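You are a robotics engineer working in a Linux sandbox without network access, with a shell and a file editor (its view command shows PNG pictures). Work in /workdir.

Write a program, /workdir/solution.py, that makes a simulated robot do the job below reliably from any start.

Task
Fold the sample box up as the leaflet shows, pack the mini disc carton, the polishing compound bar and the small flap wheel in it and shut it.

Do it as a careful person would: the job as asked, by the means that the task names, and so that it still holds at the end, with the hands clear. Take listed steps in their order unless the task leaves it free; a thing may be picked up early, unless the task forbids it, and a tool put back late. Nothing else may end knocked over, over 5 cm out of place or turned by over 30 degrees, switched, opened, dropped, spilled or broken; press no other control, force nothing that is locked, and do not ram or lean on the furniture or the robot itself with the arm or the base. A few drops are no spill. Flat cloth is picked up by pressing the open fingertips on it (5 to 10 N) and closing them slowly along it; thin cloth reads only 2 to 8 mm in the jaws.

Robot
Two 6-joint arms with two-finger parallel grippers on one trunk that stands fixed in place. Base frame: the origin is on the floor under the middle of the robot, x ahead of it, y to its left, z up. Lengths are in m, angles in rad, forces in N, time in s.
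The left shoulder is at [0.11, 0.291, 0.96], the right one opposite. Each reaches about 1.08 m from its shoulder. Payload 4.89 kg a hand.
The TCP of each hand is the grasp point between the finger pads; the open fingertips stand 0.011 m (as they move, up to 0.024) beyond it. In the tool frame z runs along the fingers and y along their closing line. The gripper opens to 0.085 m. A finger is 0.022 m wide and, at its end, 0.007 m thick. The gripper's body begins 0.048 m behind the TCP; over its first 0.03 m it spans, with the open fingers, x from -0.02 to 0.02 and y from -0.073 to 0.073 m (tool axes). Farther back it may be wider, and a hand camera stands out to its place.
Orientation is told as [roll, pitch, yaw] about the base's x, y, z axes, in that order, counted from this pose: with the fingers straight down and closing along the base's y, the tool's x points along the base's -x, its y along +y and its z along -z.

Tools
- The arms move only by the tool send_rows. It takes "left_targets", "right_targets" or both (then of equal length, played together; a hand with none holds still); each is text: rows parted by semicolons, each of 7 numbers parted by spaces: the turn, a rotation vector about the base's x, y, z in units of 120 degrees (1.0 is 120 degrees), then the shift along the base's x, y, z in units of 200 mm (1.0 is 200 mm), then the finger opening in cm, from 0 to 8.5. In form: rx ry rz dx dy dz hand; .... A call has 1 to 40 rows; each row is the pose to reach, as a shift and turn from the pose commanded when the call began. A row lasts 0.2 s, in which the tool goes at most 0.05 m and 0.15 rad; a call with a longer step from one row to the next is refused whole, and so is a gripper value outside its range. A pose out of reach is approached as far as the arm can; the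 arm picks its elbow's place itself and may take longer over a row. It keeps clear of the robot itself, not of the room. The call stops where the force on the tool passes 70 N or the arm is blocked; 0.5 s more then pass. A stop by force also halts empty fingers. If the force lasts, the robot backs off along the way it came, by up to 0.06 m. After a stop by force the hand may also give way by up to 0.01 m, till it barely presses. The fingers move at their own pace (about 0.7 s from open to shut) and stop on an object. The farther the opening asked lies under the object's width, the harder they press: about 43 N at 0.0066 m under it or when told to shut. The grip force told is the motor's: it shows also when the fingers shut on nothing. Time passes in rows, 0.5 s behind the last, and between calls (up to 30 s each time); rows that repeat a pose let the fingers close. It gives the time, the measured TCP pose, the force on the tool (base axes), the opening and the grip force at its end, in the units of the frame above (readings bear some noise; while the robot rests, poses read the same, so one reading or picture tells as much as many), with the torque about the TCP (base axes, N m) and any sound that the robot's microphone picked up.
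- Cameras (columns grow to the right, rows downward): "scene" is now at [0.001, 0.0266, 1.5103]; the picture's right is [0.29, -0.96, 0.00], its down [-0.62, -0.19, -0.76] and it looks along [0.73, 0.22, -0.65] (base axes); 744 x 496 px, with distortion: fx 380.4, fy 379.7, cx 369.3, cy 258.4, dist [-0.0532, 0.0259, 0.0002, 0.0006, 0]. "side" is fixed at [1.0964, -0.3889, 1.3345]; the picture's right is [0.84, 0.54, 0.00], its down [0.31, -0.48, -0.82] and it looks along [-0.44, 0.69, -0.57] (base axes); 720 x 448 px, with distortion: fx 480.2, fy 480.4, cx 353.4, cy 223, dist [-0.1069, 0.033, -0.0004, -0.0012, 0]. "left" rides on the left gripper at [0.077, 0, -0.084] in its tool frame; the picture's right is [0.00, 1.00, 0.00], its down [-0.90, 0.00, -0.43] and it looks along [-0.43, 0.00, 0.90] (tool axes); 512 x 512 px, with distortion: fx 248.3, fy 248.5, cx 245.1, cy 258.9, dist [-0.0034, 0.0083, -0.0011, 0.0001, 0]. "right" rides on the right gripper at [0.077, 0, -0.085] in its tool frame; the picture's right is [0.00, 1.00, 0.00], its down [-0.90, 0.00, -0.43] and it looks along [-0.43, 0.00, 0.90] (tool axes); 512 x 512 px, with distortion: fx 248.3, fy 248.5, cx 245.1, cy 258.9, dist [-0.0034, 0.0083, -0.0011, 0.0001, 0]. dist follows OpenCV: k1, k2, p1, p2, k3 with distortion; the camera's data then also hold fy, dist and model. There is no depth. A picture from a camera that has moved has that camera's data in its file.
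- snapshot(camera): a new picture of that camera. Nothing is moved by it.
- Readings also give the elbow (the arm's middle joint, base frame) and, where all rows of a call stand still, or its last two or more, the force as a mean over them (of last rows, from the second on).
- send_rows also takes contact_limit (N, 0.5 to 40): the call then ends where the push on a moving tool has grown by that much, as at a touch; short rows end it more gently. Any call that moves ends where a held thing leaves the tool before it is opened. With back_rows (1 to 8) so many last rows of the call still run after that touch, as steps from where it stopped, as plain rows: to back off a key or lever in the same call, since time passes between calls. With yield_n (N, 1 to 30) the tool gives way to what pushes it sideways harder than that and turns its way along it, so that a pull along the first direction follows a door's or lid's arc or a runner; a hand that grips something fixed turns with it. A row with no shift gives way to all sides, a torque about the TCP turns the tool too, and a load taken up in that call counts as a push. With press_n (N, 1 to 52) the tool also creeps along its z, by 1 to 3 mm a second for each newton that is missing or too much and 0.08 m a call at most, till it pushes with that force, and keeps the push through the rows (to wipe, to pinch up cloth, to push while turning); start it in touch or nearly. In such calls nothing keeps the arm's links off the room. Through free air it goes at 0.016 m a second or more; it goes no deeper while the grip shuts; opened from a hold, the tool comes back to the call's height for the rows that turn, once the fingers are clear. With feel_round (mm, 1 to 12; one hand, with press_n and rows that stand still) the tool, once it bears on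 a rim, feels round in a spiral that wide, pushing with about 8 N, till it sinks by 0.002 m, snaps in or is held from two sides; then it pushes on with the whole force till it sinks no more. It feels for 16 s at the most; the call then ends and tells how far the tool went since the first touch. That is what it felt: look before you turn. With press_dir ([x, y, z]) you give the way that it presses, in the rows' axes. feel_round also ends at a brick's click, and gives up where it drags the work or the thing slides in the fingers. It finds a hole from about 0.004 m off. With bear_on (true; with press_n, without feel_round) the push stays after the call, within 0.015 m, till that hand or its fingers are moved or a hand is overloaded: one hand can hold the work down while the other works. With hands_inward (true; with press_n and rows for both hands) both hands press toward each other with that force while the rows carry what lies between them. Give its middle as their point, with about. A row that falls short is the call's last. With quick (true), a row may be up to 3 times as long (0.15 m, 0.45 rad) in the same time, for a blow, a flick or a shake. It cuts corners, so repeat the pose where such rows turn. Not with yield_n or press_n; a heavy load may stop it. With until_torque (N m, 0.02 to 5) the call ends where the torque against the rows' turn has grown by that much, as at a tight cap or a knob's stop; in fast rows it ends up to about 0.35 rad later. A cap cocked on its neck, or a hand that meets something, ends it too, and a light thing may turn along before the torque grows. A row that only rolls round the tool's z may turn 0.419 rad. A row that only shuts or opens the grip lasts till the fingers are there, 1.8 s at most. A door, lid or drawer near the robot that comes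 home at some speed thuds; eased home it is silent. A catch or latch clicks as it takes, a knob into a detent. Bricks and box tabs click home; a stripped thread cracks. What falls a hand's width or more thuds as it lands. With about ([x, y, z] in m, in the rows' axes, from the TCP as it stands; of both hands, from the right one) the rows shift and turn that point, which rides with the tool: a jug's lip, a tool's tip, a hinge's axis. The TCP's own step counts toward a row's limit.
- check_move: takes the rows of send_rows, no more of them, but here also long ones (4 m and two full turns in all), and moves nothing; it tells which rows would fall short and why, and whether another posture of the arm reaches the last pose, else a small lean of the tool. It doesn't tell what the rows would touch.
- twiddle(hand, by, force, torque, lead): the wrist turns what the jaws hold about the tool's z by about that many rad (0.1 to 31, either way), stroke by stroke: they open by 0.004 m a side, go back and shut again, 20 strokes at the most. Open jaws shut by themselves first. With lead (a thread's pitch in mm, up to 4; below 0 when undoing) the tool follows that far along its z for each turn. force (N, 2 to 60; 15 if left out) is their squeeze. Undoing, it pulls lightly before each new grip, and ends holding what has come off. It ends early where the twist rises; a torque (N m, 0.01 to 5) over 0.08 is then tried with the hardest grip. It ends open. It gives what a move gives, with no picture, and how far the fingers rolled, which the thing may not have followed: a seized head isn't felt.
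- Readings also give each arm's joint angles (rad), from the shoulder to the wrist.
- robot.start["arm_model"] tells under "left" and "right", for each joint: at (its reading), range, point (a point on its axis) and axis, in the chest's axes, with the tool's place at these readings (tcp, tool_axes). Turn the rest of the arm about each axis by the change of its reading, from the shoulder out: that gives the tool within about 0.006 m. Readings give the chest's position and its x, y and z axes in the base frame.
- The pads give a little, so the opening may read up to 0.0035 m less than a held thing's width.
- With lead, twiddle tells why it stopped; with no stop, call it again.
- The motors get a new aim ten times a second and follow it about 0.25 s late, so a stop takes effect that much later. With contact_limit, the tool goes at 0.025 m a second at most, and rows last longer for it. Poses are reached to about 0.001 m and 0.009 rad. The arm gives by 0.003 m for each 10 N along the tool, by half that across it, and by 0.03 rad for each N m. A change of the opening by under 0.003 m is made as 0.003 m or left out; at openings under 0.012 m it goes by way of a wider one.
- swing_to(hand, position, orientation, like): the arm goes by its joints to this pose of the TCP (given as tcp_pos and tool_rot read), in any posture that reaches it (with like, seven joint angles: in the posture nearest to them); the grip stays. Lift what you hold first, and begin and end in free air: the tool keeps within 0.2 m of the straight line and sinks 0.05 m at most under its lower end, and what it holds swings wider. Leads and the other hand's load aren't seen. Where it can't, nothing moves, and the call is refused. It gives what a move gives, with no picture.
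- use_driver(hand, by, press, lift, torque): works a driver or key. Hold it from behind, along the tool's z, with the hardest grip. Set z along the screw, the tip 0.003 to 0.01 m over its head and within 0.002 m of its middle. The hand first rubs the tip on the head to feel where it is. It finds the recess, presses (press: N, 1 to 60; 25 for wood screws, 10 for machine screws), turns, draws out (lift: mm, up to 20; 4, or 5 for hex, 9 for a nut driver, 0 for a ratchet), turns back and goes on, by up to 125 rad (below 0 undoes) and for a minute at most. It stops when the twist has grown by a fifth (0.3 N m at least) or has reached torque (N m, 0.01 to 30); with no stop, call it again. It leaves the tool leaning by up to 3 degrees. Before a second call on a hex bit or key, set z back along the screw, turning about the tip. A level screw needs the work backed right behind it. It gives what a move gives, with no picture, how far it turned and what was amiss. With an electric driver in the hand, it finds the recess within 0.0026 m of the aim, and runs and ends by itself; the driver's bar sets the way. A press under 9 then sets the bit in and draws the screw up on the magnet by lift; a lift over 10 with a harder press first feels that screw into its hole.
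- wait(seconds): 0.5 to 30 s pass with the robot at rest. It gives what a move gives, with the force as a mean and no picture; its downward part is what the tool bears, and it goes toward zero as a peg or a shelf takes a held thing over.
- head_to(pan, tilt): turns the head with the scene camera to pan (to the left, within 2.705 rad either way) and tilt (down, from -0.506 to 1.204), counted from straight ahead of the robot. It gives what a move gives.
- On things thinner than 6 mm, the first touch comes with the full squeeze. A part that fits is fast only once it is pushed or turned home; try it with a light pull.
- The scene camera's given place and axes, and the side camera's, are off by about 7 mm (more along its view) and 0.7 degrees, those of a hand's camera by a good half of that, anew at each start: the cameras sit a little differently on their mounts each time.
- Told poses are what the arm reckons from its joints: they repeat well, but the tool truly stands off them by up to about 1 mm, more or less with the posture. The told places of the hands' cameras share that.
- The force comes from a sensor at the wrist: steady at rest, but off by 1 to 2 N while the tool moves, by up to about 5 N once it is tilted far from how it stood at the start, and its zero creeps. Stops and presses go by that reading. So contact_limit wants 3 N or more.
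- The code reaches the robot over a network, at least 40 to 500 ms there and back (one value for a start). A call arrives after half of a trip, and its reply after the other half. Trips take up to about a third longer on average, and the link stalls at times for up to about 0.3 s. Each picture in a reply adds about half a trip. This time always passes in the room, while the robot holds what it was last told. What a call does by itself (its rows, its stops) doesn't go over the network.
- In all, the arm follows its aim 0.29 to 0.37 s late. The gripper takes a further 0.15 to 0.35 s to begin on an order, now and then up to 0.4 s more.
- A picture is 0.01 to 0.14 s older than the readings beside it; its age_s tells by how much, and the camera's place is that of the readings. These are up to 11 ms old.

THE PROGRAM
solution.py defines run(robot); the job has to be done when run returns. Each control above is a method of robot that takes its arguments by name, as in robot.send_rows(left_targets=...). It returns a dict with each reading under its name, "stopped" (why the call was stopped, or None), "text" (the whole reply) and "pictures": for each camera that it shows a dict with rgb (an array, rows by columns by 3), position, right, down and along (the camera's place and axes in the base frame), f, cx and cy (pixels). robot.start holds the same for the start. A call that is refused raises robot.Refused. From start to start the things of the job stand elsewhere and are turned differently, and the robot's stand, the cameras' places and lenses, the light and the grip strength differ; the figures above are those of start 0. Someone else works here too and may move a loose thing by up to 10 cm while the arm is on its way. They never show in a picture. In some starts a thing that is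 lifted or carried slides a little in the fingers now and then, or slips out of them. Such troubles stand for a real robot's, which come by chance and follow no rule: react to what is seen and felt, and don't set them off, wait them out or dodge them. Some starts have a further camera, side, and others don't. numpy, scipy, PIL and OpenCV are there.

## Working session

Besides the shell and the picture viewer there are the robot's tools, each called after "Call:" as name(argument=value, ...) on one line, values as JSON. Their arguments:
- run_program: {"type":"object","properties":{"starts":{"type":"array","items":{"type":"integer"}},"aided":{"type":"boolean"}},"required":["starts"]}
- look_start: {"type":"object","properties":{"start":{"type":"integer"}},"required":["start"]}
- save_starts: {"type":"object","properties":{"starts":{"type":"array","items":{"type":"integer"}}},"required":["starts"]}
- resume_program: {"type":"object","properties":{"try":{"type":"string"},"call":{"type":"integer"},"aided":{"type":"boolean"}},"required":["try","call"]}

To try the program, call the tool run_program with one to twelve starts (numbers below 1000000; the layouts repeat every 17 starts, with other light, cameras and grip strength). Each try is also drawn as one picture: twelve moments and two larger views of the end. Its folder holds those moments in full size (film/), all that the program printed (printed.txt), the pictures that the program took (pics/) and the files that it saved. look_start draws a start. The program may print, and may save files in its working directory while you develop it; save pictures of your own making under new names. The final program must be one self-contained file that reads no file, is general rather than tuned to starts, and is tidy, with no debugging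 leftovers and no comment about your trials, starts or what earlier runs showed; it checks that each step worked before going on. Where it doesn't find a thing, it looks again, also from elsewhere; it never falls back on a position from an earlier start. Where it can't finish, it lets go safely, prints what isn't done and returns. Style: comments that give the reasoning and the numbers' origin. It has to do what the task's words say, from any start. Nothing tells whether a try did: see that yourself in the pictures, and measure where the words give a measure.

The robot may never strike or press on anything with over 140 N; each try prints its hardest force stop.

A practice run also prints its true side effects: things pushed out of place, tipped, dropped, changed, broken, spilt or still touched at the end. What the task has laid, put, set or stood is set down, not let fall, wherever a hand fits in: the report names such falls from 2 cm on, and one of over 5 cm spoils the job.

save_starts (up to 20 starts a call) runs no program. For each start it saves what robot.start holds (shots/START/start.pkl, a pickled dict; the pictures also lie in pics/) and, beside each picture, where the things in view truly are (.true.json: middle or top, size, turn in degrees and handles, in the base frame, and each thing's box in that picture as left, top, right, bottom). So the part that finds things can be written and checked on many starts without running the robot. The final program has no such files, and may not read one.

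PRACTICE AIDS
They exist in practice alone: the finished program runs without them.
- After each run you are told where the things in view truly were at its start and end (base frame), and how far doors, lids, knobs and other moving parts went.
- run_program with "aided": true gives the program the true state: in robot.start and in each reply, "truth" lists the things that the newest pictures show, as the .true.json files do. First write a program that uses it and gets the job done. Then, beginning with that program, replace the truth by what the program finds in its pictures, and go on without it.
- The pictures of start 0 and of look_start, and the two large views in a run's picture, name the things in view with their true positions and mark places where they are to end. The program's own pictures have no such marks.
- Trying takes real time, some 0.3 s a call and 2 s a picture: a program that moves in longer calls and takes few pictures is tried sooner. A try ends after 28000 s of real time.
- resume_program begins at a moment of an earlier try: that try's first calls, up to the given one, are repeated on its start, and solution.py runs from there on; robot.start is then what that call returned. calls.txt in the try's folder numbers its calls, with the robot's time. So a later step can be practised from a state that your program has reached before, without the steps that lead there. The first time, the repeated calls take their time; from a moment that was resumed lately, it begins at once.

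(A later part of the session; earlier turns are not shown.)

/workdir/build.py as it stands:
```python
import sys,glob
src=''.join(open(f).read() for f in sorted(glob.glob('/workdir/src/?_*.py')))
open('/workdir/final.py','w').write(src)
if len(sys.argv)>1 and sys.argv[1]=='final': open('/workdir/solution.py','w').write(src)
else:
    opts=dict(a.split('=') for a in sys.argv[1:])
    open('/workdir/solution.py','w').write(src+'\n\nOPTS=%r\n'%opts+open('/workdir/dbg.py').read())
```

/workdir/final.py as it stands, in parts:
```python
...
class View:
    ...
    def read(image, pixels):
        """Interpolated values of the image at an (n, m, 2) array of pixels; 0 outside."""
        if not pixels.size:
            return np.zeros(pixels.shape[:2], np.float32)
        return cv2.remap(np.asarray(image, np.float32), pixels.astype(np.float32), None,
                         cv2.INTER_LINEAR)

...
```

```bash
cd /workdir; sed -n 271,520p src/e_job.py
```

```text
            if self.box.level_spread > 0.001:
                self.box.centre[2] += higher
                self.box.level_spread = 0.0003
        # The card lags the fingers by a tenth or more, and by 3 mm as the arms give.
        start, axes = self.box, turn(UP, self.table.yaw)
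        miss = (self.work_place() - start.centre) @ axes
        way = axes @ (miss + np.clip(miss * 0.12 + 0.003 * unit(miss), -0.012, 0.02))
        swing = wrap(self.table.yaw - start.yaw) * 1.12 * (RIGHT in grips)
        # The fingertips grip the card better than the table does, so it follows them.
        self.arms.press(list(grips), 15, -UP)
        spots = {hand: self.where(hand) for hand in grips}
        count = int(max(np.linalg.norm(way) / 0.012, abs(swing) / 1.7)) + 1
        paths, self.box = {hand: [] for hand in grips}, start.copy()
        for k in range(1, count + 1):
            self.box.centre, self.box.yaw = start.centre + way * k / count, start.yaw + swing * k / count
            for hand in grips:
                paths[hand].append(shifted(self.arms.aim[hand], self.box.world(spots[hand]) - self.arms.tip(hand)))
        self.arms.move(paths, press_n=15, press_dir=[0, 0, -1])
        self.arms.settle(*grips)
        self.stand_by(*grips)

    def bring_to_edge(self):
        self.stand_by(RIGHT)
        for attempt in range(8):
            self.refine_table(self.overview())
            if self.lies_well(1 + max(attempt - 2, 0) / 4) and self.box.level_spread < 0.001:
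                return self.stand_by(LEFT)
            self.drag()
        raise GiveUp('the box could not be laid along the table\'s edge')

    def place_blank(self):
        for _ in range(2):
            self.bring_to_edge()
            if self.calibrate():
                return
        raise GiveUp('the blank does not match its cutting pattern')

    # ---- sides, wings and flap

    def fold_axes(self, fold, phase):
        """The point on the hinge at which the finger works, the way out, and the attitude."""
        panel = PANELS[fold.name]
        along = vec(abs(panel.outward[1]), abs(panel.outward[0]), 0)
        return panel.hinge + along * fold.spots[phase], panel.outward, attitude(*fold.attitudes[phase])

    def lift_edge(self, hand, hinge, outward, width, axes, push, depth=2):
        """Push on a flat panel's edge and carry it up by friction, to 50 degrees.

        The tip stands on the table or, where the panel overhangs it, that much deeper.
        """
        def at(r, z):
            return self.tip(vec(hinge[0], hinge[1], z) + outward * (r + 6.5), axes)

        self.arms.go(hand, at(width + 8, 12))
        self.arms.feel(hand, at(width + 8, -depth), self.corner((0, 0, 0), axes).place[2] + 0.0012, force=4)
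        low = self.where(hand)[2]
        self.arms.press([hand], push, -self.box.axes @ outward)
        edge = (self.where(hand) - hinge) @ outward - 6.5
        # The arc shrinks a little so that the push lasts; done quickly, the edge does not creep.
        self.arms.go(hand, *(at(edge - width + (width - a / 25) * cos(a), low + (width - 3 - a / 25) * sin(a))
                             for a in range(10, 51, 10)))
        top = width * sin(50) + 2
        self.arms.go(hand, at(width * cos(50) + 14, top), at(width + 12, top), step=0.025)
        self.arms.settle(hand)

    def overfold(self, hand, hinge, outward, width, axes, start, end):
        """Push a raised panel over to the angle end, and hold it there while the crease sets."""
        def at(radius, a):
            point = (hinge + (outward * cos(a) + UP * sin(a)) * radius
                     + (outward * sin(a) - UP * cos(a)) * (BULGE + 1.9))
            point[2] = max(point[2], BULGE + 2 + 11 * abs(axes[2, 0]))
            return self.ball(point, axes)

        radius = width - 9
        self.arms.go(hand, at(width + 13, start))
        if self.arms.go(hand, *(at(radius, a) for a in [*np.arange(start + 15, end, 8), end]), step=0.012):
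            self.arms.wait(8)
            self.arms.go(hand, *(at(radius, a) for a in np.arange(end, 0.5 * end - 5, -10)), step=0.015)
        self.rise(hand)

    def fold_up(self, fold, hold):
        hand, name, over = fold.hand, fold.name, fold.over
        hinge, outward, axes = self.fold_axes(fold, 0)
        for _ in range(4):
            self.approach(hold, hinge + outward * (fold.width + 12), axes)
            if self.box.angle[name] < 30:
                self.lift_edge(hand, hinge, outward, fold.width, axes, fold.push, fold.depth)
            else:
                self.arms.go(hand, self.tip(hinge + outward * (fold.width + 12) + UP * 40, axes))
            self.overfold(hand, *self.fold_axes(fold, 1)[:2], fold.width, self.fold_axes(fold, 1)[2], 15, over)
            self.travel(hand, self.tip(hinge + outward * (fold.width - 10) + UP * 130, axes))
            self.box.expect(name, fold.aim, 4)
            # Folded over, a side lays its ears on the blank and bends them outward.
            for ear in (other for other in HINGES if PANELS[other].parent == name):
                self.box.expect(ear, -35, 6)
            angle = self.measure(hand, name)
            if angle >= fold.least:
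                return
            if angle > 45:
                over = min(over + (fold.aim - angle) / 0.6, 174)
        raise GiveUp('the %s does not stand up' % name)

    def fold_sides(self):
        self.fold_up(NEAR_SIDE, Hold(LEFT, (52, 0, CARD), (70, 20, 22), 35))
        self.stand_by(RIGHT)
        self.stand_by(LEFT)
        self.fold_up(FAR_SIDE, Hold(RIGHT, (-26, -5, CARD), (183, -24, -12), 35))
        self.stand_by(LEFT)

    # ---- ears

    def fold_ear(self, name, hand, angles, hold):
        side, end = PANELS[PANELS[name].parent], PANELS[name]
        hinge, outward, inward = side.hinge + end.hinge * vec(0, 1, 0), end.outward, -side.outward
        axes, over = attitude(*angles), 150

        def at(a, gap=BULGE + 1.9):
            # A push high up would tip the side inward and dig the ear's corner into the blank,
            # so the finger starts low and far out, and rises while that corner is about to touch.
            radius, height = np.interp(a, (35, 75), (48, 42)), np.interp(a, (0, 55), (25, 35))
            return (hinge + (outward * cos(a) + inward * sin(a)) * radius
                    + (outward * sin(a) - inward * cos(a)) * gap + UP * height)

        for _ in range(4):
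            self.approach(hold, at(-35, 22), axes)
            self.arms.go(hand, self.ball(at(-35, 22), axes))
            # An ear gives to 2 N; a snagged one would drag the box along.
            if self.arms.go(hand, *(self.ball(at(a), axes) for a in [*range(-30, over, 10), over]),
                            step=0.012, contact_limit=8):
                self.arms.wait(8)
                self.arms.go(hand, *(self.ball(at(a), axes) for a in range(over, 65, -10)), step=0.015)
            self.travel(hand, self.corner(at(60) * vec(1, 1, 0) + UP * CLEAR, axes))
            self.box.expect(name, 88, 4)
            angle = self.measure(hand, name, -45)
            if angle >= 80:
                return
            if angle > 45:
                over = int(min(over + (88 - angle) / 0.6, 162))
        raise GiveUp('the %s does not stay folded in' % name)

    def fold_ears(self):
        middle = Hold(RIGHT, (-24, -5, CARD), (180, -30, -3), 25)
        self.fold_ear('far back ear', LEFT, (150, 0, 10), middle)
        self.fold_ear('far front ear', LEFT, (75, 2, 3), middle)
        self.stand_by(LEFT)
        self.fold_ear('near back ear', LEFT, (180, 4, 10), Hold(RIGHT, (-10, -55, CARD), (165, -18, -25), 25))
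        self.stand_by(LEFT, RIGHT)
        self.fold_ear('near front ear', RIGHT, (185, -12, -12), Hold(LEFT, (0, 32, CARD), (180, 0, 26), 35))

    # ---- front wall and inner wall

    def slide(self, hand, poses, step, limit=40):
        """Go through the poses a few at a time, and stop where the card jams."""
        for first in range(0, len(poses), 2):
            if not self.arms.go(hand, *poses[first:first + 2], step=step):
                return False
            if np.linalg.norm(self.arms.force(hand)) > limit:
                return False
        return True

    def raise_front(self):
        """Stand the front wall up and crease the wall's top over the ears."""
        axes = attitude(180, -18, 0)

        def at(y, z):
            return self.corner((0, y, z), axes, 1)

        self.approach(BEHIND_FRONT, (0, -205), axes)
        if self.box.angle['front wall'] < 20:
            # The outermost hinge is the softest, so the first lift turns about that one.
            self.lift_edge(RIGHT, vec(0, -141, 0), vec(0, -1, 0), 53, axes, 14)
        self.arms.go(RIGHT, at(-208, 40), at(-208, 1.5), at(-192, 1.5), step=0.015)
        self.arms.go(RIGHT, *(at(-BACK_Y - 103 * cos(a), 103 * sin(a) - 11)
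                              for a in (8, 14, 20, 26, 32, 40, 48, 56, 64, 72, 80)), step=0.015)
        # Pushing down close to the hinge folds the top without driving the ears in.
        path = ((-88, 88), (-78, 79), (-72, 73), (-67, 68), (-64, 62), (-62, 56), (-61, 50),
                (-60, 44), (-58, 38))
        if self.slide(RIGHT, [at(y, z) for y, z in path], 0.004):
            self.arms.wait(6)
        self.arms.go(RIGHT, at(-58, 60), at(-62, 80), at(-90, 105), at(-130, 125), step=0.015)
        self.arms.settle(RIGHT)
        self.expect_front(52, 58, 16, spread=8)

    def tuck_front(self, extra):
        """Roll the inner wall down and push it, low down, until its tabs drop into their slots.

        The tabs scrape over the floor, which takes some 20 N.  The wall is home at
        Y = -81; the path goes on from there by what the arm and the box give.
        """
        axes = attitude(270, -18, 6)

        def at(y, z):
            return self.corner((0, y, z), axes, -1)

        self.approach(BEHIND_FRONT, (0, -140), axes)
        self.arms.go(RIGHT, at(-140, 100), at(-125, 85), step=0.02)
        path = ((-110, 72), (-95, 63), (-82, 57), (-70, 48), (-60, 37), (-54, 27), (-54, 17), (-58, 9),
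                (-63, 5), (-68, 5), (-73, 6), (-78, 7), (-83, 8), (-88, 9), (-92, 9.5), (-96 - extra, 10))
        self.slide(RIGHT, [at(y, z) for y, z in path], 0.004)
        self.arms.go(RIGHT, at(-60, 14), at(-50, 80), step=0.01)
        self.arms.settle(RIGHT)
        self.travel(RIGHT, at(-50, CLEAR))
        self.expect_front(90, 85, 95, spread=2)

    def expect_front(self, *angles, spread):
        for name, angle in zip(('front wall', 'wall top', 'inner wall'), angles):
            self.box.expect(name, angle, spread)

    def fold_front(self):
        for attempt in range(4):
            if attempt % 2 == 0:
                self.raise_front()
                if self.measure(RIGHT, 'front wall') < 25:
                    self.expect_front(0, 0, 5, spread=8)
                    self.raise_front()
            self.tuck_front(2 * attempt)
            # Unless the tabs hold it, the wall springs back to about 50 degrees.
            if self.measure(RIGHT, 'front wall') > 78:
                break
            self.expect_front(50, 60, 45, spread=8)
        else:
            raise GiveUp('the front wall does not lock')
        # A push on the wall's top seats the tabs fully.
        self.touch(RIGHT, self.corner((0, -83, 54), attitude(270, -15, 0)), 0.006)
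        self.arms.press([RIGHT], 25, -UP)
        for name in (name for name in HINGES if 'back wall' not in lineage(name)):
            self.box.expect(name, 90, 1)
        self.stand_by(RIGHT, LEFT)

    def fold_wings(self):
        self.fold_up(NEAR_WING, Hold(LEFT, (17, 285, CARD), (157, 12, 25), 45))
        self.stand_by(RIGHT)
        self.stand_by(LEFT)
        hold = Hold(RIGHT, (-10, 200, CARD), (178, -31, -18), 35)
        self.fold_up(FAR_WING, hold)
        self.fold_up(FLAP, hold)
        self.stand_by(LEFT, RIGHT)
```

```bash
cd /workdir; cat src/f_pack.py
```

```text
    # ---- packing

    def look_inside(self, hand):
        self.travel(hand, drawn_in(hand, self.tip((0, -40, 200), attitude(180, -20, 0))))
        return self.look(hand)

    def spot(self, view, sample, middle, half):
        """Look for the sample around middle; it lies on the table or on the box's floor."""
        found = find_sample(view, sample, middle, half)
        if self.in_box(found.centre):
            found = find_sample(view, sample, vec(*found.centre[:2], self.box.centre[2] + CARD / 1000), 0.04)
        self.seen.pop(sample, None)
        if found.score > 0.45:
            self.seen[sample] = found
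        return self.seen.get(sample)

    def in_box(self, point):
        return (abs(self.box.local(point)[:2]) < 88).all()

    def survey(self, wanted):
        """Look along the table, and into the box, until the wanted sample is seen."""
        self.park(LEFT)
        for y in (-470, -250, -650, -40):
            self.travel(RIGHT, drawn_in(RIGHT, self.tip((-20, y, 250), attitude(180, -25, 0))))
            view = self.picture(RIGHT)
            for sample in SAMPLES:
                found = find_sample(view, sample, self.box.world((150, y, 0)), 0.36)
                if found.score > 0.45 and (sample is wanted or sample not in self.seen):
                    self.seen[sample] = found
            if wanted in self.seen:
                return self.seen[wanted]
        raise GiveUp('the %s was not found' % wanted.name)

    @staticmethod
    def jaws(centre, axes, grip, sample):
        """Jaws about the sample's middle, the lower fingertip's corner 5 mm over its stand."""
        width = sample.width / 1000
        drop = finger_length(width) * -axes[2, 2] + 0.011 * abs(axes[2, 0]) + (width / 2 + 0.012) * abs(axes[2, 1])
        # The pads' middle is 5 mm beyond the TCP.
        return Pose(centre + UP * (drop + 0.005) - axes[:, 2] * vec(0.008, 0.008, 0), axes, grip)

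    def slot_pose(self, sample, lean, grip):
        return self.jaws(self.box.world((*sample.slot, CARD)), self.box.axes @ attitude(180, -lean), grip, sample)

    def choose_grasp(self, sample):
        """The easiest grasp from which the sample can be set flat into its slot, or None.

        The hand leans about its closing line by the same angle at both ends of the way.
        """
        found, options = self.seen[sample], []
        walls = rim_points(PANELS['base'].outline * 0.85)[0]
        others = [footprint(other, *self.seen[other][:2]) for other in self.seen if other is not sample]
        rims = [self.box.world(walls)] + [(foot + np.roll(foot, 1, 0)) / 2 for foot in others] + others
        for hand, lean, tilt in itertools.product((RIGHT, LEFT), (15, 22, 5), (0, -5, 5, -10, 10)):
            drop = self.slot_pose(sample, lean, 0)
            if not reachable(hand, drop, shifted(drop, UP * 0.13)):
                continue
            for camera in found.yaw + np.arange(0, 360, 15 if sample is WHEEL else period(sample)):
                axes = turn(UP, camera - 180) @ turn((1, 0, 0), tilt) @ attitude(180, -lean)
                pose = self.jaws(found.centre, axes, min(0.085, sample.width / 1000 + 0.022), sample)
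                if reachable(hand, pose, shifted(pose, UP * 0.13)):
                    fingers = found.centre + np.outer((-1, 1), axes[:, 1]) * (pose.grip / 2 + 0.006)
                    room = np.linalg.norm((np.vstack(rims)[:, None] - fingers)[..., :2], axis=2).min()
                    cost = (4 * abs(tilt) + abs(lean - 15) + 25 * (hand == LEFT)
                            + 8 * abs(spare_reach(hand, pose)[1]) + 1e4 * max(0, 0.02 - room))
                    options.append((cost, Grasp(hand, pose, lean)))
        return min(options, key=lambda option: option[0])[1] if options else None

    def rake(self, sample):
        """Slide a sample that lies too far out toward the box, with a fingertip on its top."""
        centre = self.seen[sample].centre
        way = unit(self.box.world((60, -220, 0)) - centre) * 0.09
        for lean, hand in itertools.product((30, 40), (RIGHT, LEFT)):
            toward = heading(SHOULDER[hand] - centre) - self.box.yaw
            pose = self.corner(self.box.local(centre + UP * SAMPLE_HEIGHT),
                               turn(UP, toward - 180) @ attitude(180, -lean))
            if reachable(hand, pose, shifted(pose, way), shifted(pose, UP * 0.12)):
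                self.park(OTHER[hand])
                self.touch(hand, pose)
                self.arms.go(hand, shifted(self.arms.aim[hand], way), step=0.012, press_n=6, press_dir=[0, 0, -1])
                self.rise(hand)
                self.spot(self.picture(hand), sample, centre + way, 0.12)
                return
        raise GiveUp('the %s lies out of reach' % sample.name)

    def holds(self, hand, sample):
        """The pads give by up to 3.5 mm; empty jaws go on to the opening asked."""
        return -0.005 < self.arms.opening(hand) - sample.width / 1000 < 0.004

    def pick(self, sample):
        """Come down on the sample in two stages, looking at each; the grasp, if it holds."""
        grasp, height = self.choose_grasp(sample), 0.12
        for _ in range(5):
            if not grasp:
                self.rake(sample)
                return None
            hand, before = grasp.hand, self.seen[sample]
            if height > 0.1:
                self.park(OTHER[hand])
                self.travel(hand, shifted(grasp.pose, UP * height))
            else:
                self.arms.go(hand, *[shifted(grasp.pose, UP * height)] * 3)
            now = self.spot(self.picture(hand), sample, before.centre, 0.14)
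            if not now:
                return None
            shift, swing = now.centre - before.centre, wrap(now.yaw - before.yaw, period(sample))
            if np.linalg.norm(shift) > 0.025 or abs(swing) > 12:
                grasp, height = self.choose_grasp(sample), 0.12
                continue
            grasp = grasp._replace(pose=self.jaws(now.centre, turn(UP, swing) @ grasp.pose.axes, grasp.pose.grip, sample))
            if height < 0.1:
                break
            height = 0.04
        else:
            return None
        self.arms.go(hand, shifted(grasp.pose, UP * 0.025))
        if not self.arms.feel(hand, grasp.pose, 0, force=6):
            self.arms.go(hand, grasp.pose._replace(grip=sample.width / 1000 - 0.008))
            if self.holds(hand, sample):
                return grasp
            self.arms.go(hand, grasp.pose)
        self.rise(hand)
        return None

    def put(self, sample, grasp):
        """Carry the sample low over the table, lift it over the wall and set it down."""
        hand, start = grasp.hand, self.arms.aim[grasp.hand]

        def over_slot(z, x=0, y=0):
            return shifted(self.slot_pose(sample, grasp.lean, start.grip), self.box.axes @ vec(x, y, z) / 1000)

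        def carry(*poses):
            for pose in poses:
                self.arms.go(hand, pose, step=0.025)
                if not self.holds(hand, sample):
                    return False
            return True

        before_box = 30, -170 - sample.slot[1]
        way = ([shifted(start, UP * 0.066)] if self.in_box(start.place) else
               [shifted(start, UP * 0.035), over_slot(35, *before_box), over_slot(66, *before_box)])
        if carry(*way, over_slot(66)):
            self.look(hand)
            if carry(over_slot(66), over_slot(12)):
                self.arms.feel(hand, over_slot(-6), over_slot(2).place[2])
        self.arms.go(hand, self.arms.aim[hand]._replace(grip=sample.width / 1000 + 0.008))
        view = self.look_inside(hand)
        for other in SAMPLES[:SAMPLES.index(sample) + 1]:
            self.spot(view, other, self.box.world((0, 0, 0)), 0.1)

    def packed(self, sample):
        """In its slot, and clear of where the wings and the flap come down."""
        found = self.seen[sample]
        corners = self.box.local(footprint(sample, found.centre, found.yaw))
        return (np.linalg.norm(self.box.local(found.centre)[:2] - sample.slot) < 12
                and (abs(corners[:, :2] - (0, 6)) < (76, 70)).all())

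    def pack(self):
        for sample in SAMPLES:
            for _ in range(7):
                if sample not in self.seen:
                    self.survey(sample)
                if self.packed(sample):
                    break
                grasp = self.pick(sample)
                if grasp:
                    self.put(sample, grasp)
            else:
                raise GiveUp('the %s could not be packed' % sample.name)
        self.stand_by(LEFT, RIGHT)

    # ---- the lid

    def with_lid(self, back, lid, flap=FLAP.aim):
        box = self.box.copy()
        for name, angle in (('back wall', back), ('lid', lid), ('flap', flap)):
            box.expect(name, angle, 3)
        return box

    def posed(self, name, along, back, lid, flap=FLAP.aim):
        """The point that far from the panel's hinge, and its axes, with the lid's hinges so."""
        panel, (rot, shift) = PANELS[name], self.with_lid(back, lid, flap).frames()[name]
        return rot @ (panel.hinge + panel.outward * along) + shift, rot

    def on_outside(self, axes, *where):
        """The pose that sets the shut tip's leading edge on the panel's outer face."""
        point, rot = self.posed(*where)
        corners = TIP_CORNERS @ axes.T
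        lead = corners[np.argsort(corners @ rot[:, 2])[-2:]].mean(0)
        return self.tip(point - rot[:, 2] * CARD / 2 - lead, axes)

    def raise_lid(self):
        """Lift the lid by its flap until the back wall's crease sets and leaves a gap below."""
        def pinch(back, lid, grip=0.0):
            point, rot = self.posed('flap', 38, back, lid)
            return Pose(self.box.world(point + vec(25, 0, 0)), self.box.axes @ rot @ turn((1, 0, 0), -90) @ DOWN, grip)

        def drawn_back(pose):
            return shifted(pose, -pose.axes[:, 2] * 0.05)

        self.hold(ON_WALL_TOP)
        self.travel(LEFT, drawn_back(pinch(0, 0, 0.04)))
        self.arms.go(LEFT, pinch(0, 0, 0.04), step=0.02)
        self.arms.go(LEFT, pinch(0, 0))
        self.arms.go(LEFT, *(pinch(b, min(2 * b, 8)) for b in range(5, 61, 5)), step=0.03)
        self.arms.wait(3)
        self.arms.go(LEFT, *(pinch(b, (b - 20) / 5) for b in range(55, 19, -5)), step=0.03)
        self.arms.go(LEFT, pinch(20, 0, 0.03))
        self.arms.go(LEFT, drawn_back(pinch(20, 0, 0.03)))
        self.box = self.with_lid(20, 0)

    def tuck_lid(self):
        """The left finger brings the lid over; the right one steers the flap inside the front wall."""
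        behind, before = attitude(90, 6, 35), attitude(270, -15, -20)

        def lid(along, back, angle):
            return self.on_outside(behind, 'lid', along, back, angle)

        def flap(along, angle, bend):
            return self.on_outside(before, 'flap', along, 90, angle, bend)

        self.hold(ON_WALL_TOP)
        self.travel(LEFT, self.tip((0, 360, 150), behind))
        self.arms.go(LEFT, self.tip((0, 350, 12), behind), self.tip((0, 285, 9), behind), step=0.03)
        self.arms.go(LEFT, *(lid(145, b, min(b / 3, 16)) for b in range(10, 91, 10)),
                     *(lid(156 - 0.7 * a, 90, a) for a in (30, 45, 55, 60)), step=0.02)
        # Close to the hinge the finger pushes more down than forward, so the box stays put.
        self.arms.go(LEFT, lid(80, 90, 59), lid(45, 90, 60), step=0.01)
        pinned, self.held = self.arms.aim[RIGHT], None
        self.arms.go(RIGHT, *(shifted(pinned, self.box.axes @ by / 1000) for by in vec((0, -3, 16), (0, -25, 20))),
                     step=0.01)
        self.arms.settle(RIGHT)
        self.arms.go(RIGHT, self.corner((0, -115, 110), before, 1), step=0.02)
        # The flap's edge passes the wall's top at 75 degrees, and must be bent by 97 for that.
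        # Up to 12 degrees of the bend asked are lost as the back wall and the arm give.
        for bend in (114, 122, 130):
            self.arms.go(LEFT, lid(45, 90, 65), step=0.003)
            self.arms.go(RIGHT, flap(27, 65, 56), flap(27, 65, 85), flap(27, 65, bend), step=0.005)
            angles = np.arange(66, 79.1, 1)
            self.arms.move({LEFT: [lid(45, 90, a) for a in angles],
                            RIGHT: [flap(27 - 0.65 * (a - 65), a, bend) for a in angles]})
            self.arms.go(RIGHT, shifted(self.arms.aim[RIGHT], self.box.axes @ vec(0, -0.016, 0.004)), step=0.004)
            self.arms.go(RIGHT, self.tip((0, -120, 110), before))
            # An early stop means that the flap stands on the wall instead of inside it.
            self.arms.go(LEFT, lid(45, 90, 93), step=0.002, contact_limit=10)
            if self.arms.aim[LEFT].place[2] < lid(45, 90, 87).place[2]:
                self.arms.wait(8)
                break
        self.arms.go(LEFT, lid(45, 90, 80), self.tip((0, 130, 100), behind), step=0.01)
        self.box = self.with_lid(88, 93, 85)
        self.stand_by(LEFT, RIGHT)

    def shut(self):
        for _ in range(3):
            if self.box.angle['back wall'] < 10:
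                self.raise_lid()
            self.tuck_lid()
            view = self.look_inside(RIGHT)
            if (read_angle(view, self.box, 'lid', np.arange(60, 100, 1.5))[0] > 87
                    and find_sample(view, CARTON, self.seen[CARTON].centre, 0.03).score < 0.45):
                return
            # Unless the flap holds it, the lid springs half open; or the finger has missed it.
            self.box = max((fit_box([view], self.with_lid(*angles)) for angles in ((52, 55), (20, 0), (0, 0))),
                           key=lambda fit: fit[1])[0]
        raise GiveUp('the lid does not stay shut')

    def let_go(self):
        """Set down whatever a hand holds and take both hands away."""
        for hand in (LEFT, RIGHT):
            pose = self.arms.aim[hand]
            if self.box and self.arms.opening(hand) > pose.grip + 0.003 > 0.02:
                self.arms.feel(hand, shifted(pose, -UP * 0.15), 0)
                self.arms.go(hand, self.arms.aim[hand]._replace(grip=pose.grip + 0.016))
        if self.box:
            self.park(LEFT, RIGHT)


STEPS = (('finding the flat box', Job.find_blank),
         ('laying it along the table\'s edge', Job.place_blank),
         ('folding up the sides', Job.fold_sides),
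         ('folding in the ears', Job.fold_ears),
         ('locking the front wall', Job.fold_front),
         ('folding the wings and the flap', Job.fold_wings),
         ('packing the samples', Job.pack),
         ('shutting the lid', Job.shut))


def run(robot):
    job = Job(robot)
    for number, (_, step) in enumerate(STEPS):
        try:
            step(job)
        except (GiveUp, robot.Refused) as reason:
            print('Stopped: %s.\nNot done: %s.' % (reason, ', '.join(what for what, _ in STEPS[number:])))
            break
    else:
        print('The box is folded, packed and shut.')
    job.let_go()
```

```bash
cd /workdir; python3 build.py >/dev/null; grep -n "heard" src/*.py dbg.py dry.py | head; echo; for w in $(python3 - <<'E'
import ast
t=ast.parse(open('/workdir/final.py').read())
names=set()
for n in ast.walk(t):
    if isinstance(n,(ast.FunctionDef,ast.ClassDef)): names.add(n.name)
for n in t.body:
    if isinstance(n,ast.Assign):
        for x in ast.walk(n.targets[0]):
            if isinstance(x,ast.Name): names.add(x.id)
print(' '.join(sorted(names)))
E
); do c=$(grep -o -w "$w" final.py | wc -l); [ $c -lt 2 ] && echo "unused $w"; done; awk 'length>105{print FILENAME": "FNR": "length}' src/*.py; python3 -m pyflakes final.py 2>&1 | head; cat dbg.py | head -80
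```

```text
src/d_arms.py:64:        self.robot, self.state, self.heard = robot, robot.start, ''
src/d_arms.py:86:        self.heard += ''.join(line for line in reply['text'].split('\n') if line.startswith('heard'))
dbg.py:15:                if l.startswith('heard'): _log(l[:80])

unused LID
unused WALL
unused on_level
src/b_view.py: 193: 111
src/b_view.py: 203: 112
src/c_items.py: 60: 117
src/c_items.py: 68: 111
src/d_arms.py: 116: 108
src/e_job.py: 16: 108
src/e_job.py: 47: 109
src/e_job.py: 194: 112
src/e_job.py: 206: 109
src/e_job.py: 287: 115
src/e_job.py: 325: 108
src/e_job.py: 330: 110
src/e_job.py: 346: 107
src/e_job.py: 360: 111
src/e_job.py: 416: 110
src/e_job.py: 418: 108
src/e_job.py: 468: 106
src/f_pack.py: 12: 109
src/f_pack.py: 39: 115
src/f_pack.py: 44: 114
src/f_pack.py: 81: 114
src/f_pack.py: 111: 122
src/f_pack.py: 131: 111
src/f_pack.py: 197: 119
src/f_pack.py: 231: 115
src/f_pack.py: 243: 113
src/f_pack.py: 264: 111
src/f_pack.py: 295: 106
python3.13: No module named pyflakes
import sys,pickle,time,traceback,os
sys.path.insert(0,'/workdir')
import lib as _lib
def _n(name): return name.replace('near','left').replace('far','right').replace(' wing',' lid wing') if name!='flap' else 'lid flap'
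class _Count:
    def __init__(s,r): s.r=r; s.start=r.start; s.Refused=r.Refused; s.calls=0; s.truth=_lib.truth(r.start); s.t=0; s.note=''; s.pic=None
    def __getattr__(s,n):
        f=getattr(s.r,n)
        def g(**k):
            s.calls+=1; x=f(**k); s.truth=_lib.truth(x) or s.truth; s.t=x.get('t',s.t)
            st=x.get('stopped'); far=[q for q in x if 'out of reach' in q]
            if st and 'as was asked' not in st: _log('STOP',st[:160])
            if far: _log('SHORT',far[0][:30],str(x[far[0]])[:120])
            for l in x.get('text','').split('\n'):
                if l.startswith('heard'): _log(l[:80])
            if n=='snapshot': s.pic=x['pictures'][k['camera']]; s.pics.append(s.pic)
            return x
        return g
_J=None; _F=None; _DATA=[]
def _log(*a):
    print('#%d %.0fs'%(_J.robot.calls+int(OPTS.get('base',0)),_J.robot.t),*a,file=_F,flush=True)
def _true():
    T=_J.robot.truth
    if 'sample box' not in T: return None
    A=[(0,0)];B=[T['sample box']['centre'][:2]]
    for n,v in _lib.PIV.items():
        if n in T and (n in('back wall','left side','right side','front wall') or 'lid' in n and all(k in T and abs(T[k]['now'])<2 for k in('back wall','lid'))): A.append(v);B.append(T[n]['pivot'][:2])
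    if len(A)<3: return None
    A=np.array(A)/1000;B=np.array(B);a=A-A.mean(0);b=B-B.mean(0)
    y=np.degrees(np.arctan2((a[:,0]*b[:,1]-a[:,1]*b[:,0]).sum(),(a*b).sum()))
    box=Box(np.r_[B.mean(0)-turn(UP,y)[:2,:2]@A.mean(0),0.74],y)
    for n in HINGES: box.angle[n]=T[_n(n)]['now'] if _n(n) in T else np.nan
    return box
def _state():
    t=_true(); b=_J.box
    if not t or not b: return ''
    return 'err %s %.1f y%.1f | '%(np.round(t.local(b.centre),1).tolist(),wrap(b.yaw-t.yaw),wrap(t.yaw-_J.table.yaw))+' '.join('%s=%.0f'%(_AB.get(n) or ''.join(w[0] for w in n.split()),a) for n,a in t.angle.items() if abs(a)>1.5 and abs(a-_LAST.get(n,0))>1.5 and not _LAST.__setitem__(n,a))
_LAST={}; _IN=[0]
_AB={'front wall':'A','wall top':'B','inner wall':'C','lid':'lid','flap':'flap'}
def _brief(x):
    if isinstance(x,(Sample,Fold)): return x.name
    if isinstance(x,Found): return 'F(%s %.0f %.2f)'%(np.round(_J.box.local(x.centre)[:2]).tolist(),wrap(x.yaw-_J.box.yaw),x.score)
    if isinstance(x,Grasp): return 'G(%s %s %.0f)'%(x.hand,x.lean,np.degrees(np.arcsin(x.pose.axes[2,1])))
    if isinstance(x,Hold): return '%s%s'%(x.hand[0],x.point[:2])
    if isinstance(x,(float,np.floating)): return '%.4g'%x
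    return str(x) if isinstance(x,(str,int,bool,np.bool_)) else ''
def _wrap(name):
    f=getattr(Job,name)
    def g(s,*a,**k):
        before=s.box.copy() if s.box else None; s.robot.pics=getattr(s.robot,'pics',[]); n0=len(s.robot.pics); t0=time.process_time(); c0=s.robot.calls
        _IN[0]+=name=='measure'; r=f(s,*a,**k); extra=''; _IN[0]-=name=='measure'
        if name=='look' and _IN[0]: return r
        for p in s.robot.pics[n0:] if name in KEEP and not (name=='look' and _IN[0]) else ():
            t=_true()
            _DATA.append(dict(tag=name,args=[_brief(x) for x in a],call=s.robot.calls,pic={**p,'rgb':cv2.imencode('.png',np.ascontiguousarray(p['rgb']))[1]},box=before and dict(vars(before)),true=t and dict(vars(t)),mounts=dict(s.mounts),tints=dict(s.tints),things=s.robot.truth))
        if name=='spot' and r and a[1].name in s.robot.truth:
            t=s.robot.truth[a[1].name]; extra='d %s %.0f z%.3f tilt%s'%(np.round((r.centre-t['centre'])[:2]*1000).tolist(),wrap(r.yaw-t['yaw'],period(a[1])),t['centre'][2],t['tilt'])
        if name in('pick','put'): extra='w %s gf %s'%([s.arms.opening(h) for h in(LEFT,RIGHT)],[s.arms.state[h+'_gripper_force'] for h in(LEFT,RIGHT)])
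        if name=='hold':
            if s.robot.calls==c0: return r
            h=a[0].hand; extra='z%.1f'%(s.where(h)[2]+(TIP_CORNERS@s.arms.aim[h].axes.T)[:,2].min()-a[0].point[2])
        if name=='refine_table': extra='%.1f %.3f %.2f'%tuple(s.table)
        _log(name,*filter(None,map(_brief,a)),'->',_brief(r),extra,_state(),'cpu%.1f'%(time.process_time()-t0) if time.process_time()-t0>2.5 else '')
        return r
    setattr(Job,name,g)
KEEP=('look','measure','overview','calibrate','spot','survey','find_blank')
for _name in KEEP+('refine_table','drag','hold','touch','lift_edge','overfold','raise_front','tuck_front','pick','put','rake','raise_lid','tuck_lid'):
    if hasattr(Job,_name): _wrap(_name)
_w=Arms.wait
def _wait(s,t):
    _w(s,t); _log('  dwell',[np.round(s.force(h)@_J.box.axes).tolist() for h in(LEFT,RIGHT)],_state())
Arms.wait=_wait
_run=run
def run(robot):
    global _J,_F,STEPS
    _F=open('log.txt','w'); robot=_Count(robot); robot.pics=[]; first=int(OPTS.get('first',0))
    init=Job.__init__
    def make(s,r):
        global _J
        _J=s; init(s,r)
```

```bash
cd /workdir; diff -r keep/src_061 src; cat sub.py; ls runs | tail -5
```

```text
diff -r keep/src_061/e_job.py src/e_job.py
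14,15c14,15
< NEAR_SIDE = Fold('near side', RIGHT, 51.5, (10, 10), ((270, -15, 0), (270, -15, 0)), 5, 12, 167, 93, 86)
< FAR_SIDE = Fold('far side', LEFT, 51.5, (5, 25), ((90, 0, 0), (90, 5, 12)), 2, 16, 162, 92, 86)
---
> NEAR_SIDE = Fold('near side', RIGHT, 51.5, (10, 10), ((270, -15, 0), (270, -15, 0)), 5, 12, 162, 90, 85)
> FAR_SIDE = Fold('far side', LEFT, 51.5, (5, 25), ((90, 0, 0), (90, 5, 12)), 2, 16, 158, 90, 85)
246c246
<     def lies_well(self, slack=1):
---
>     def lies_well(self, slack):
274c274
<         # The card lags the fingers by a tenth or more; the edge is approached warily.
---
>         # The card lags the fingers by a tenth or more, and by 3 mm as the arms give.
277c277
<         way = axes @ (miss + np.clip(miss * 0.12, -0.012, 0.02))
---
>         way = axes @ (miss + np.clip(miss * 0.12 + 0.003 * unit(miss), -0.012, 0.02))
294c294
<         for _ in range(7):
---
>         for attempt in range(8):
296c296
<             if self.lies_well() and self.box.level_spread < 0.001:
---
>             if self.lies_well(1 + max(attempt - 2, 0) / 4) and self.box.level_spread < 0.001:
389,391c389,392
<             # so the finger starts low and rises while that corner is about to touch.
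<             return (hinge + (outward * cos(a) + inward * sin(a)) * 42
<                     + (outward * sin(a) - inward * cos(a)) * gap + UP * np.interp(a, (0, 55), (25, 35)))
---
>             # so the finger starts low and far out, and rises while that corner is about to touch.
>             radius, height = np.interp(a, (35, 75), (48, 42)), np.interp(a, (0, 55), (25, 35))
>             return (hinge + (outward * cos(a) + inward * sin(a)) * radius
>                     + (outward * sin(a) - inward * cos(a)) * gap + UP * height)
import glob
def sub(a,b,n=1):
    hit=[f for f in sorted(glob.glob('/workdir/src/?_*.py')) if a in open(f).read()]
    assert len(hit)==1,(hit,a)
    s=open(hit[0]).read(); assert n==0 or s.count(a)==n,(s.count(a),a); open(hit[0],'w').write(s.replace(a,b))
def between(a,z,b):
    "replace from a up to (not including) z"
    hit=[f for f in sorted(glob.glob('/workdir/src/?_*.py')) if a in open(f).read()]
    assert len(hit)==1,(hit,a)
    s=open(hit[0]).read(); assert s.count(a)==1,a; i=s.index(a); k=s.index(z,i+1) if z else len(s); open(hit[0],'w').write(s[:i]+b+s[k:])
061_start5
061_start8
061_start9
062_start30
063_start30
```

```bash
cd /workdir; cat dry.py; sed -n 80,140p dbg.py; cat tl.py; cp -r src keep/src_pre_tidy
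```

```text
import sys,glob,pickle,inspect,json
exec(''.join(open(f).read() for f in sorted(glob.glob('src/?_*.py'))))
import kin
from lib import flatpose
def things(i):
    T={}
    for f in glob.glob(f'shots/{i}/pics/*.true.json'):
        d=json.load(open(f))
        for t in (d if isinstance(d,list) else d['things']): T[t['name']]=t
    return T
LOG={}
def where():
    fr=[f for f in inspect.stack(0) if f.filename=='<string>' and f.function not in('go','move','travel','rise','<module>','run','feel','touch')]
    loc=lambda f:f.frame.f_locals
    name=next((loc(f).get('name') or getattr(loc(f).get('sample'),'name',None) for f in fr if loc(f).get('name') or loc(f).get('sample')),'')
    return '/'.join(f.function for f in fr[::-1])+' '+str(name)
class DArms(Arms):
    def settle(s,*h):
        if s.aim[LEFT].place is None: Arms.settle(s,*h)
    def wait(s,t): pass
    def force(s,h): return np.zeros(3)
    def move(s,paths,step=0.04,**o):
        rows={h:s.between(s.aim[h],p,max(step,0.02)) for h,p in paths.items()}
        n=max(map(len,rows.values())); w=where(); e=LOG.setdefault(w,[9,'',0,'',9,'',0,''])
        for k in range(n):
            for h,r in rows.items():
                s.aim[h]=r[min(k,len(r)-1)]
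                sp,q=spare_reach(h,s.aim[h])
                if sp<e[0]: e[0:2]=sp,h[0]
                if sp>e[6]: e[6:8]=sp,h[0]
                if abs(q)>e[2]: e[2:4]=abs(q),h[0]
            if k%2==0 or k==n-1:
                c=kin.clearance(s.aim[LEFT],s.aim[RIGHT])
                if c[0]<e[4]: e[4:6]=c[0],c[1]+'-'+c[2]
        return True
    def feel(s,h,pose,expected,force=5):
        if expected==0: s.go(h,pose); return False
        s.go(h,pose._replace(place=vec(*pose.place[:2],expected-0.0015))); return True
class R: 
    Refused=KeyError
def dry(i):
    LOG.clear()
    r=R(); r.start=pickle.load(open(f'shots/{i}/start.pkl','rb')); T=things(i)
    c,y=flatpose({'truth':list(T.values())})
    class D(Job):
        def picture(s,c): return None
        def look(s,h): s.lost=False
        def measure(s,h,n,*a,**k): return s.box.angle[n]
        def refine_table(s,v): pass
        def holds(s,h,x): return True
        def spot(s,h,sample,m,half):
            if half==0.1: m=s.box.world((*sample.slot,0))
            s.seen[sample]=Found(vec(*m[:2],0.74),s.seen[sample].yaw if not s.in_box(m) else s.box.yaw,1); return s.seen[sample]
        def find_blank(s):
            tb=find_table(View('scene',r.start['pictures']['scene']),0.74); s.table=tb._replace(edge=tb.edge+0.015); s.box=Box(c,np.degrees(y))
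    g=globals(); keep=g['fit_box'],g['search_box'],g['find_sample']
    g['read_angle']=lambda *a:(90,1); g['fit_box']=lambda v,b,*a:(b,1.0); g['search_box']=lambda v,b,*a:(b,1.0)
    g['find_sample']=lambda v,S,m,h:Found(vec(*T[S.name]['centre'][:2],0.74),T[S.name]['yaw'],1.0*(h!=0.03))
    j=D(r); j.arms=DArms(r)
    cg=j.choose_grasp
    def choose(S):
        x=cg(S); print('   ',S.name[:9],x and (x.hand,x.lean,round(np.degrees(np.arcsin(x.pose.axes[2,1])))),end=''); return x
    j.choose_grasp=choose
    print('start',i,end='')
    try:
        for _,st in STEPS: getattr(j,st.__name__)()
        j.let_go()
    except GiveUp as e: print('GIVEUP',e)
    print()
    g['fit_box'],g['search_box'],g['find_sample']=keep
    for w,e in LOG.items():
        if e[0]<0.006 or e[2]>2.85 or e[4]<0.004 or e[6]>0.595: print('  %-55s'%w[-55:],'slack %.3f%s'%tuple(e[:2]) if e[0]<0.006 else '','q6 %.2f%s'%tuple(e[2:4]) if e[2]>2.85 else '','clear %.3f %s'%tuple(e[4:6]) if e[4]<0.004 else '','CRAMP %.3f%s'%tuple(e[6:8]) if e[6]>0.595 else '')
for i in sys.argv[1:]: dry(int(i))
        _J=s; init(s,r)
        if 'load' in OPTS:
            d=pickle.load(open('/workdir/runs/%s/state%d.pkl'%(OPTS['load'],first),'rb'))
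            s.box=Box((0,0,0),0); vars(s.box).update(d['box']); s.table=Table(*d['table']); s.mounts=d['mounts']; s.tints=d['tints']
            for h in s.arms.aim: s.arms.aim[h]=s.arms.aim[h]._replace(grip=0.0)
    Job.__init__=make
    def stage(k,f):
        def g(job):
            if k: pickle.dump(dict(box=dict(vars(job.box)),table=tuple(job.table),mounts=job.mounts,tints=job.tints),open('state%d.pkl'%k,'wb'))
            _log('== STEP',k,f.__name__); getattr(job,STEPNAMES[k])()
        return g
    STEPS=[(w,stage(k,f)) for k,(w,f) in enumerate(STEPS)][first:int(OPTS.get('last',99))+1]
    try:
        if 'exp' in OPTS:
            exec(open('/workdir/exp.py').read(),globals()); j=Job(robot); globals()[OPTS['exp']](j)
        else: _run(robot)
    except Exception: traceback.print_exc(file=_F); traceback.print_exc(limit=-2)
    _LAST.clear(); _log('END',_state()); _F.close(); pickle.dump(_DATA,open('data.pkl','wb'))
STEPNAMES=[{'g':'find_blank'}.get(f.__name__,f.__name__) for _,f in STEPS]
import sys,glob,pickle,time
exec(''.join(open(f).read() for f in sorted(glob.glob('src/?_*.py'))))
def mk(d):
    b=Box((0,0,0),0); vars(b).update(d); return b.copy()
def view_of(e):
    p=dict(e['pic']); p['rgb']=cv2.imdecode(p['rgb'],1)
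    cam=e['args'][0] if e['args'] and e['args'][0] in(LEFT,RIGHT) else LEFT
    v=View(cam,p,*e['tints'].get(cam,())); v.remount(e['mounts'][cam]); return v
if __name__=='__main__':
  for f in sys.argv[1:]:
    out=[]
    for e in pickle.load(open(f'runs/{f}/data.pkl','rb')):
        if e['tag'] not in('look','measure'): continue
        v=view_of(e); b,a=fit_box([v],mk(e['box']))
        s='%d:%.0f'%(e['call'],a*100)
        if a<0.75 and e['true']:
            t=mk(e['true']); m,sc=search_box(v,mk(e['box']),0.13,b.yaw+np.arange(-32,33,4)); b2,a2=fit_box([v],m)
            s+='(%s %s| %.2f %.0f %s)'%(e['tag'][0],np.round(t.local(b.centre)[:2]).astype(int),sc,a2*100,np.round(t.local(b2.centre)[:2]).astype(int))
        out.append(s)
    print(f,' '.join(out))
```

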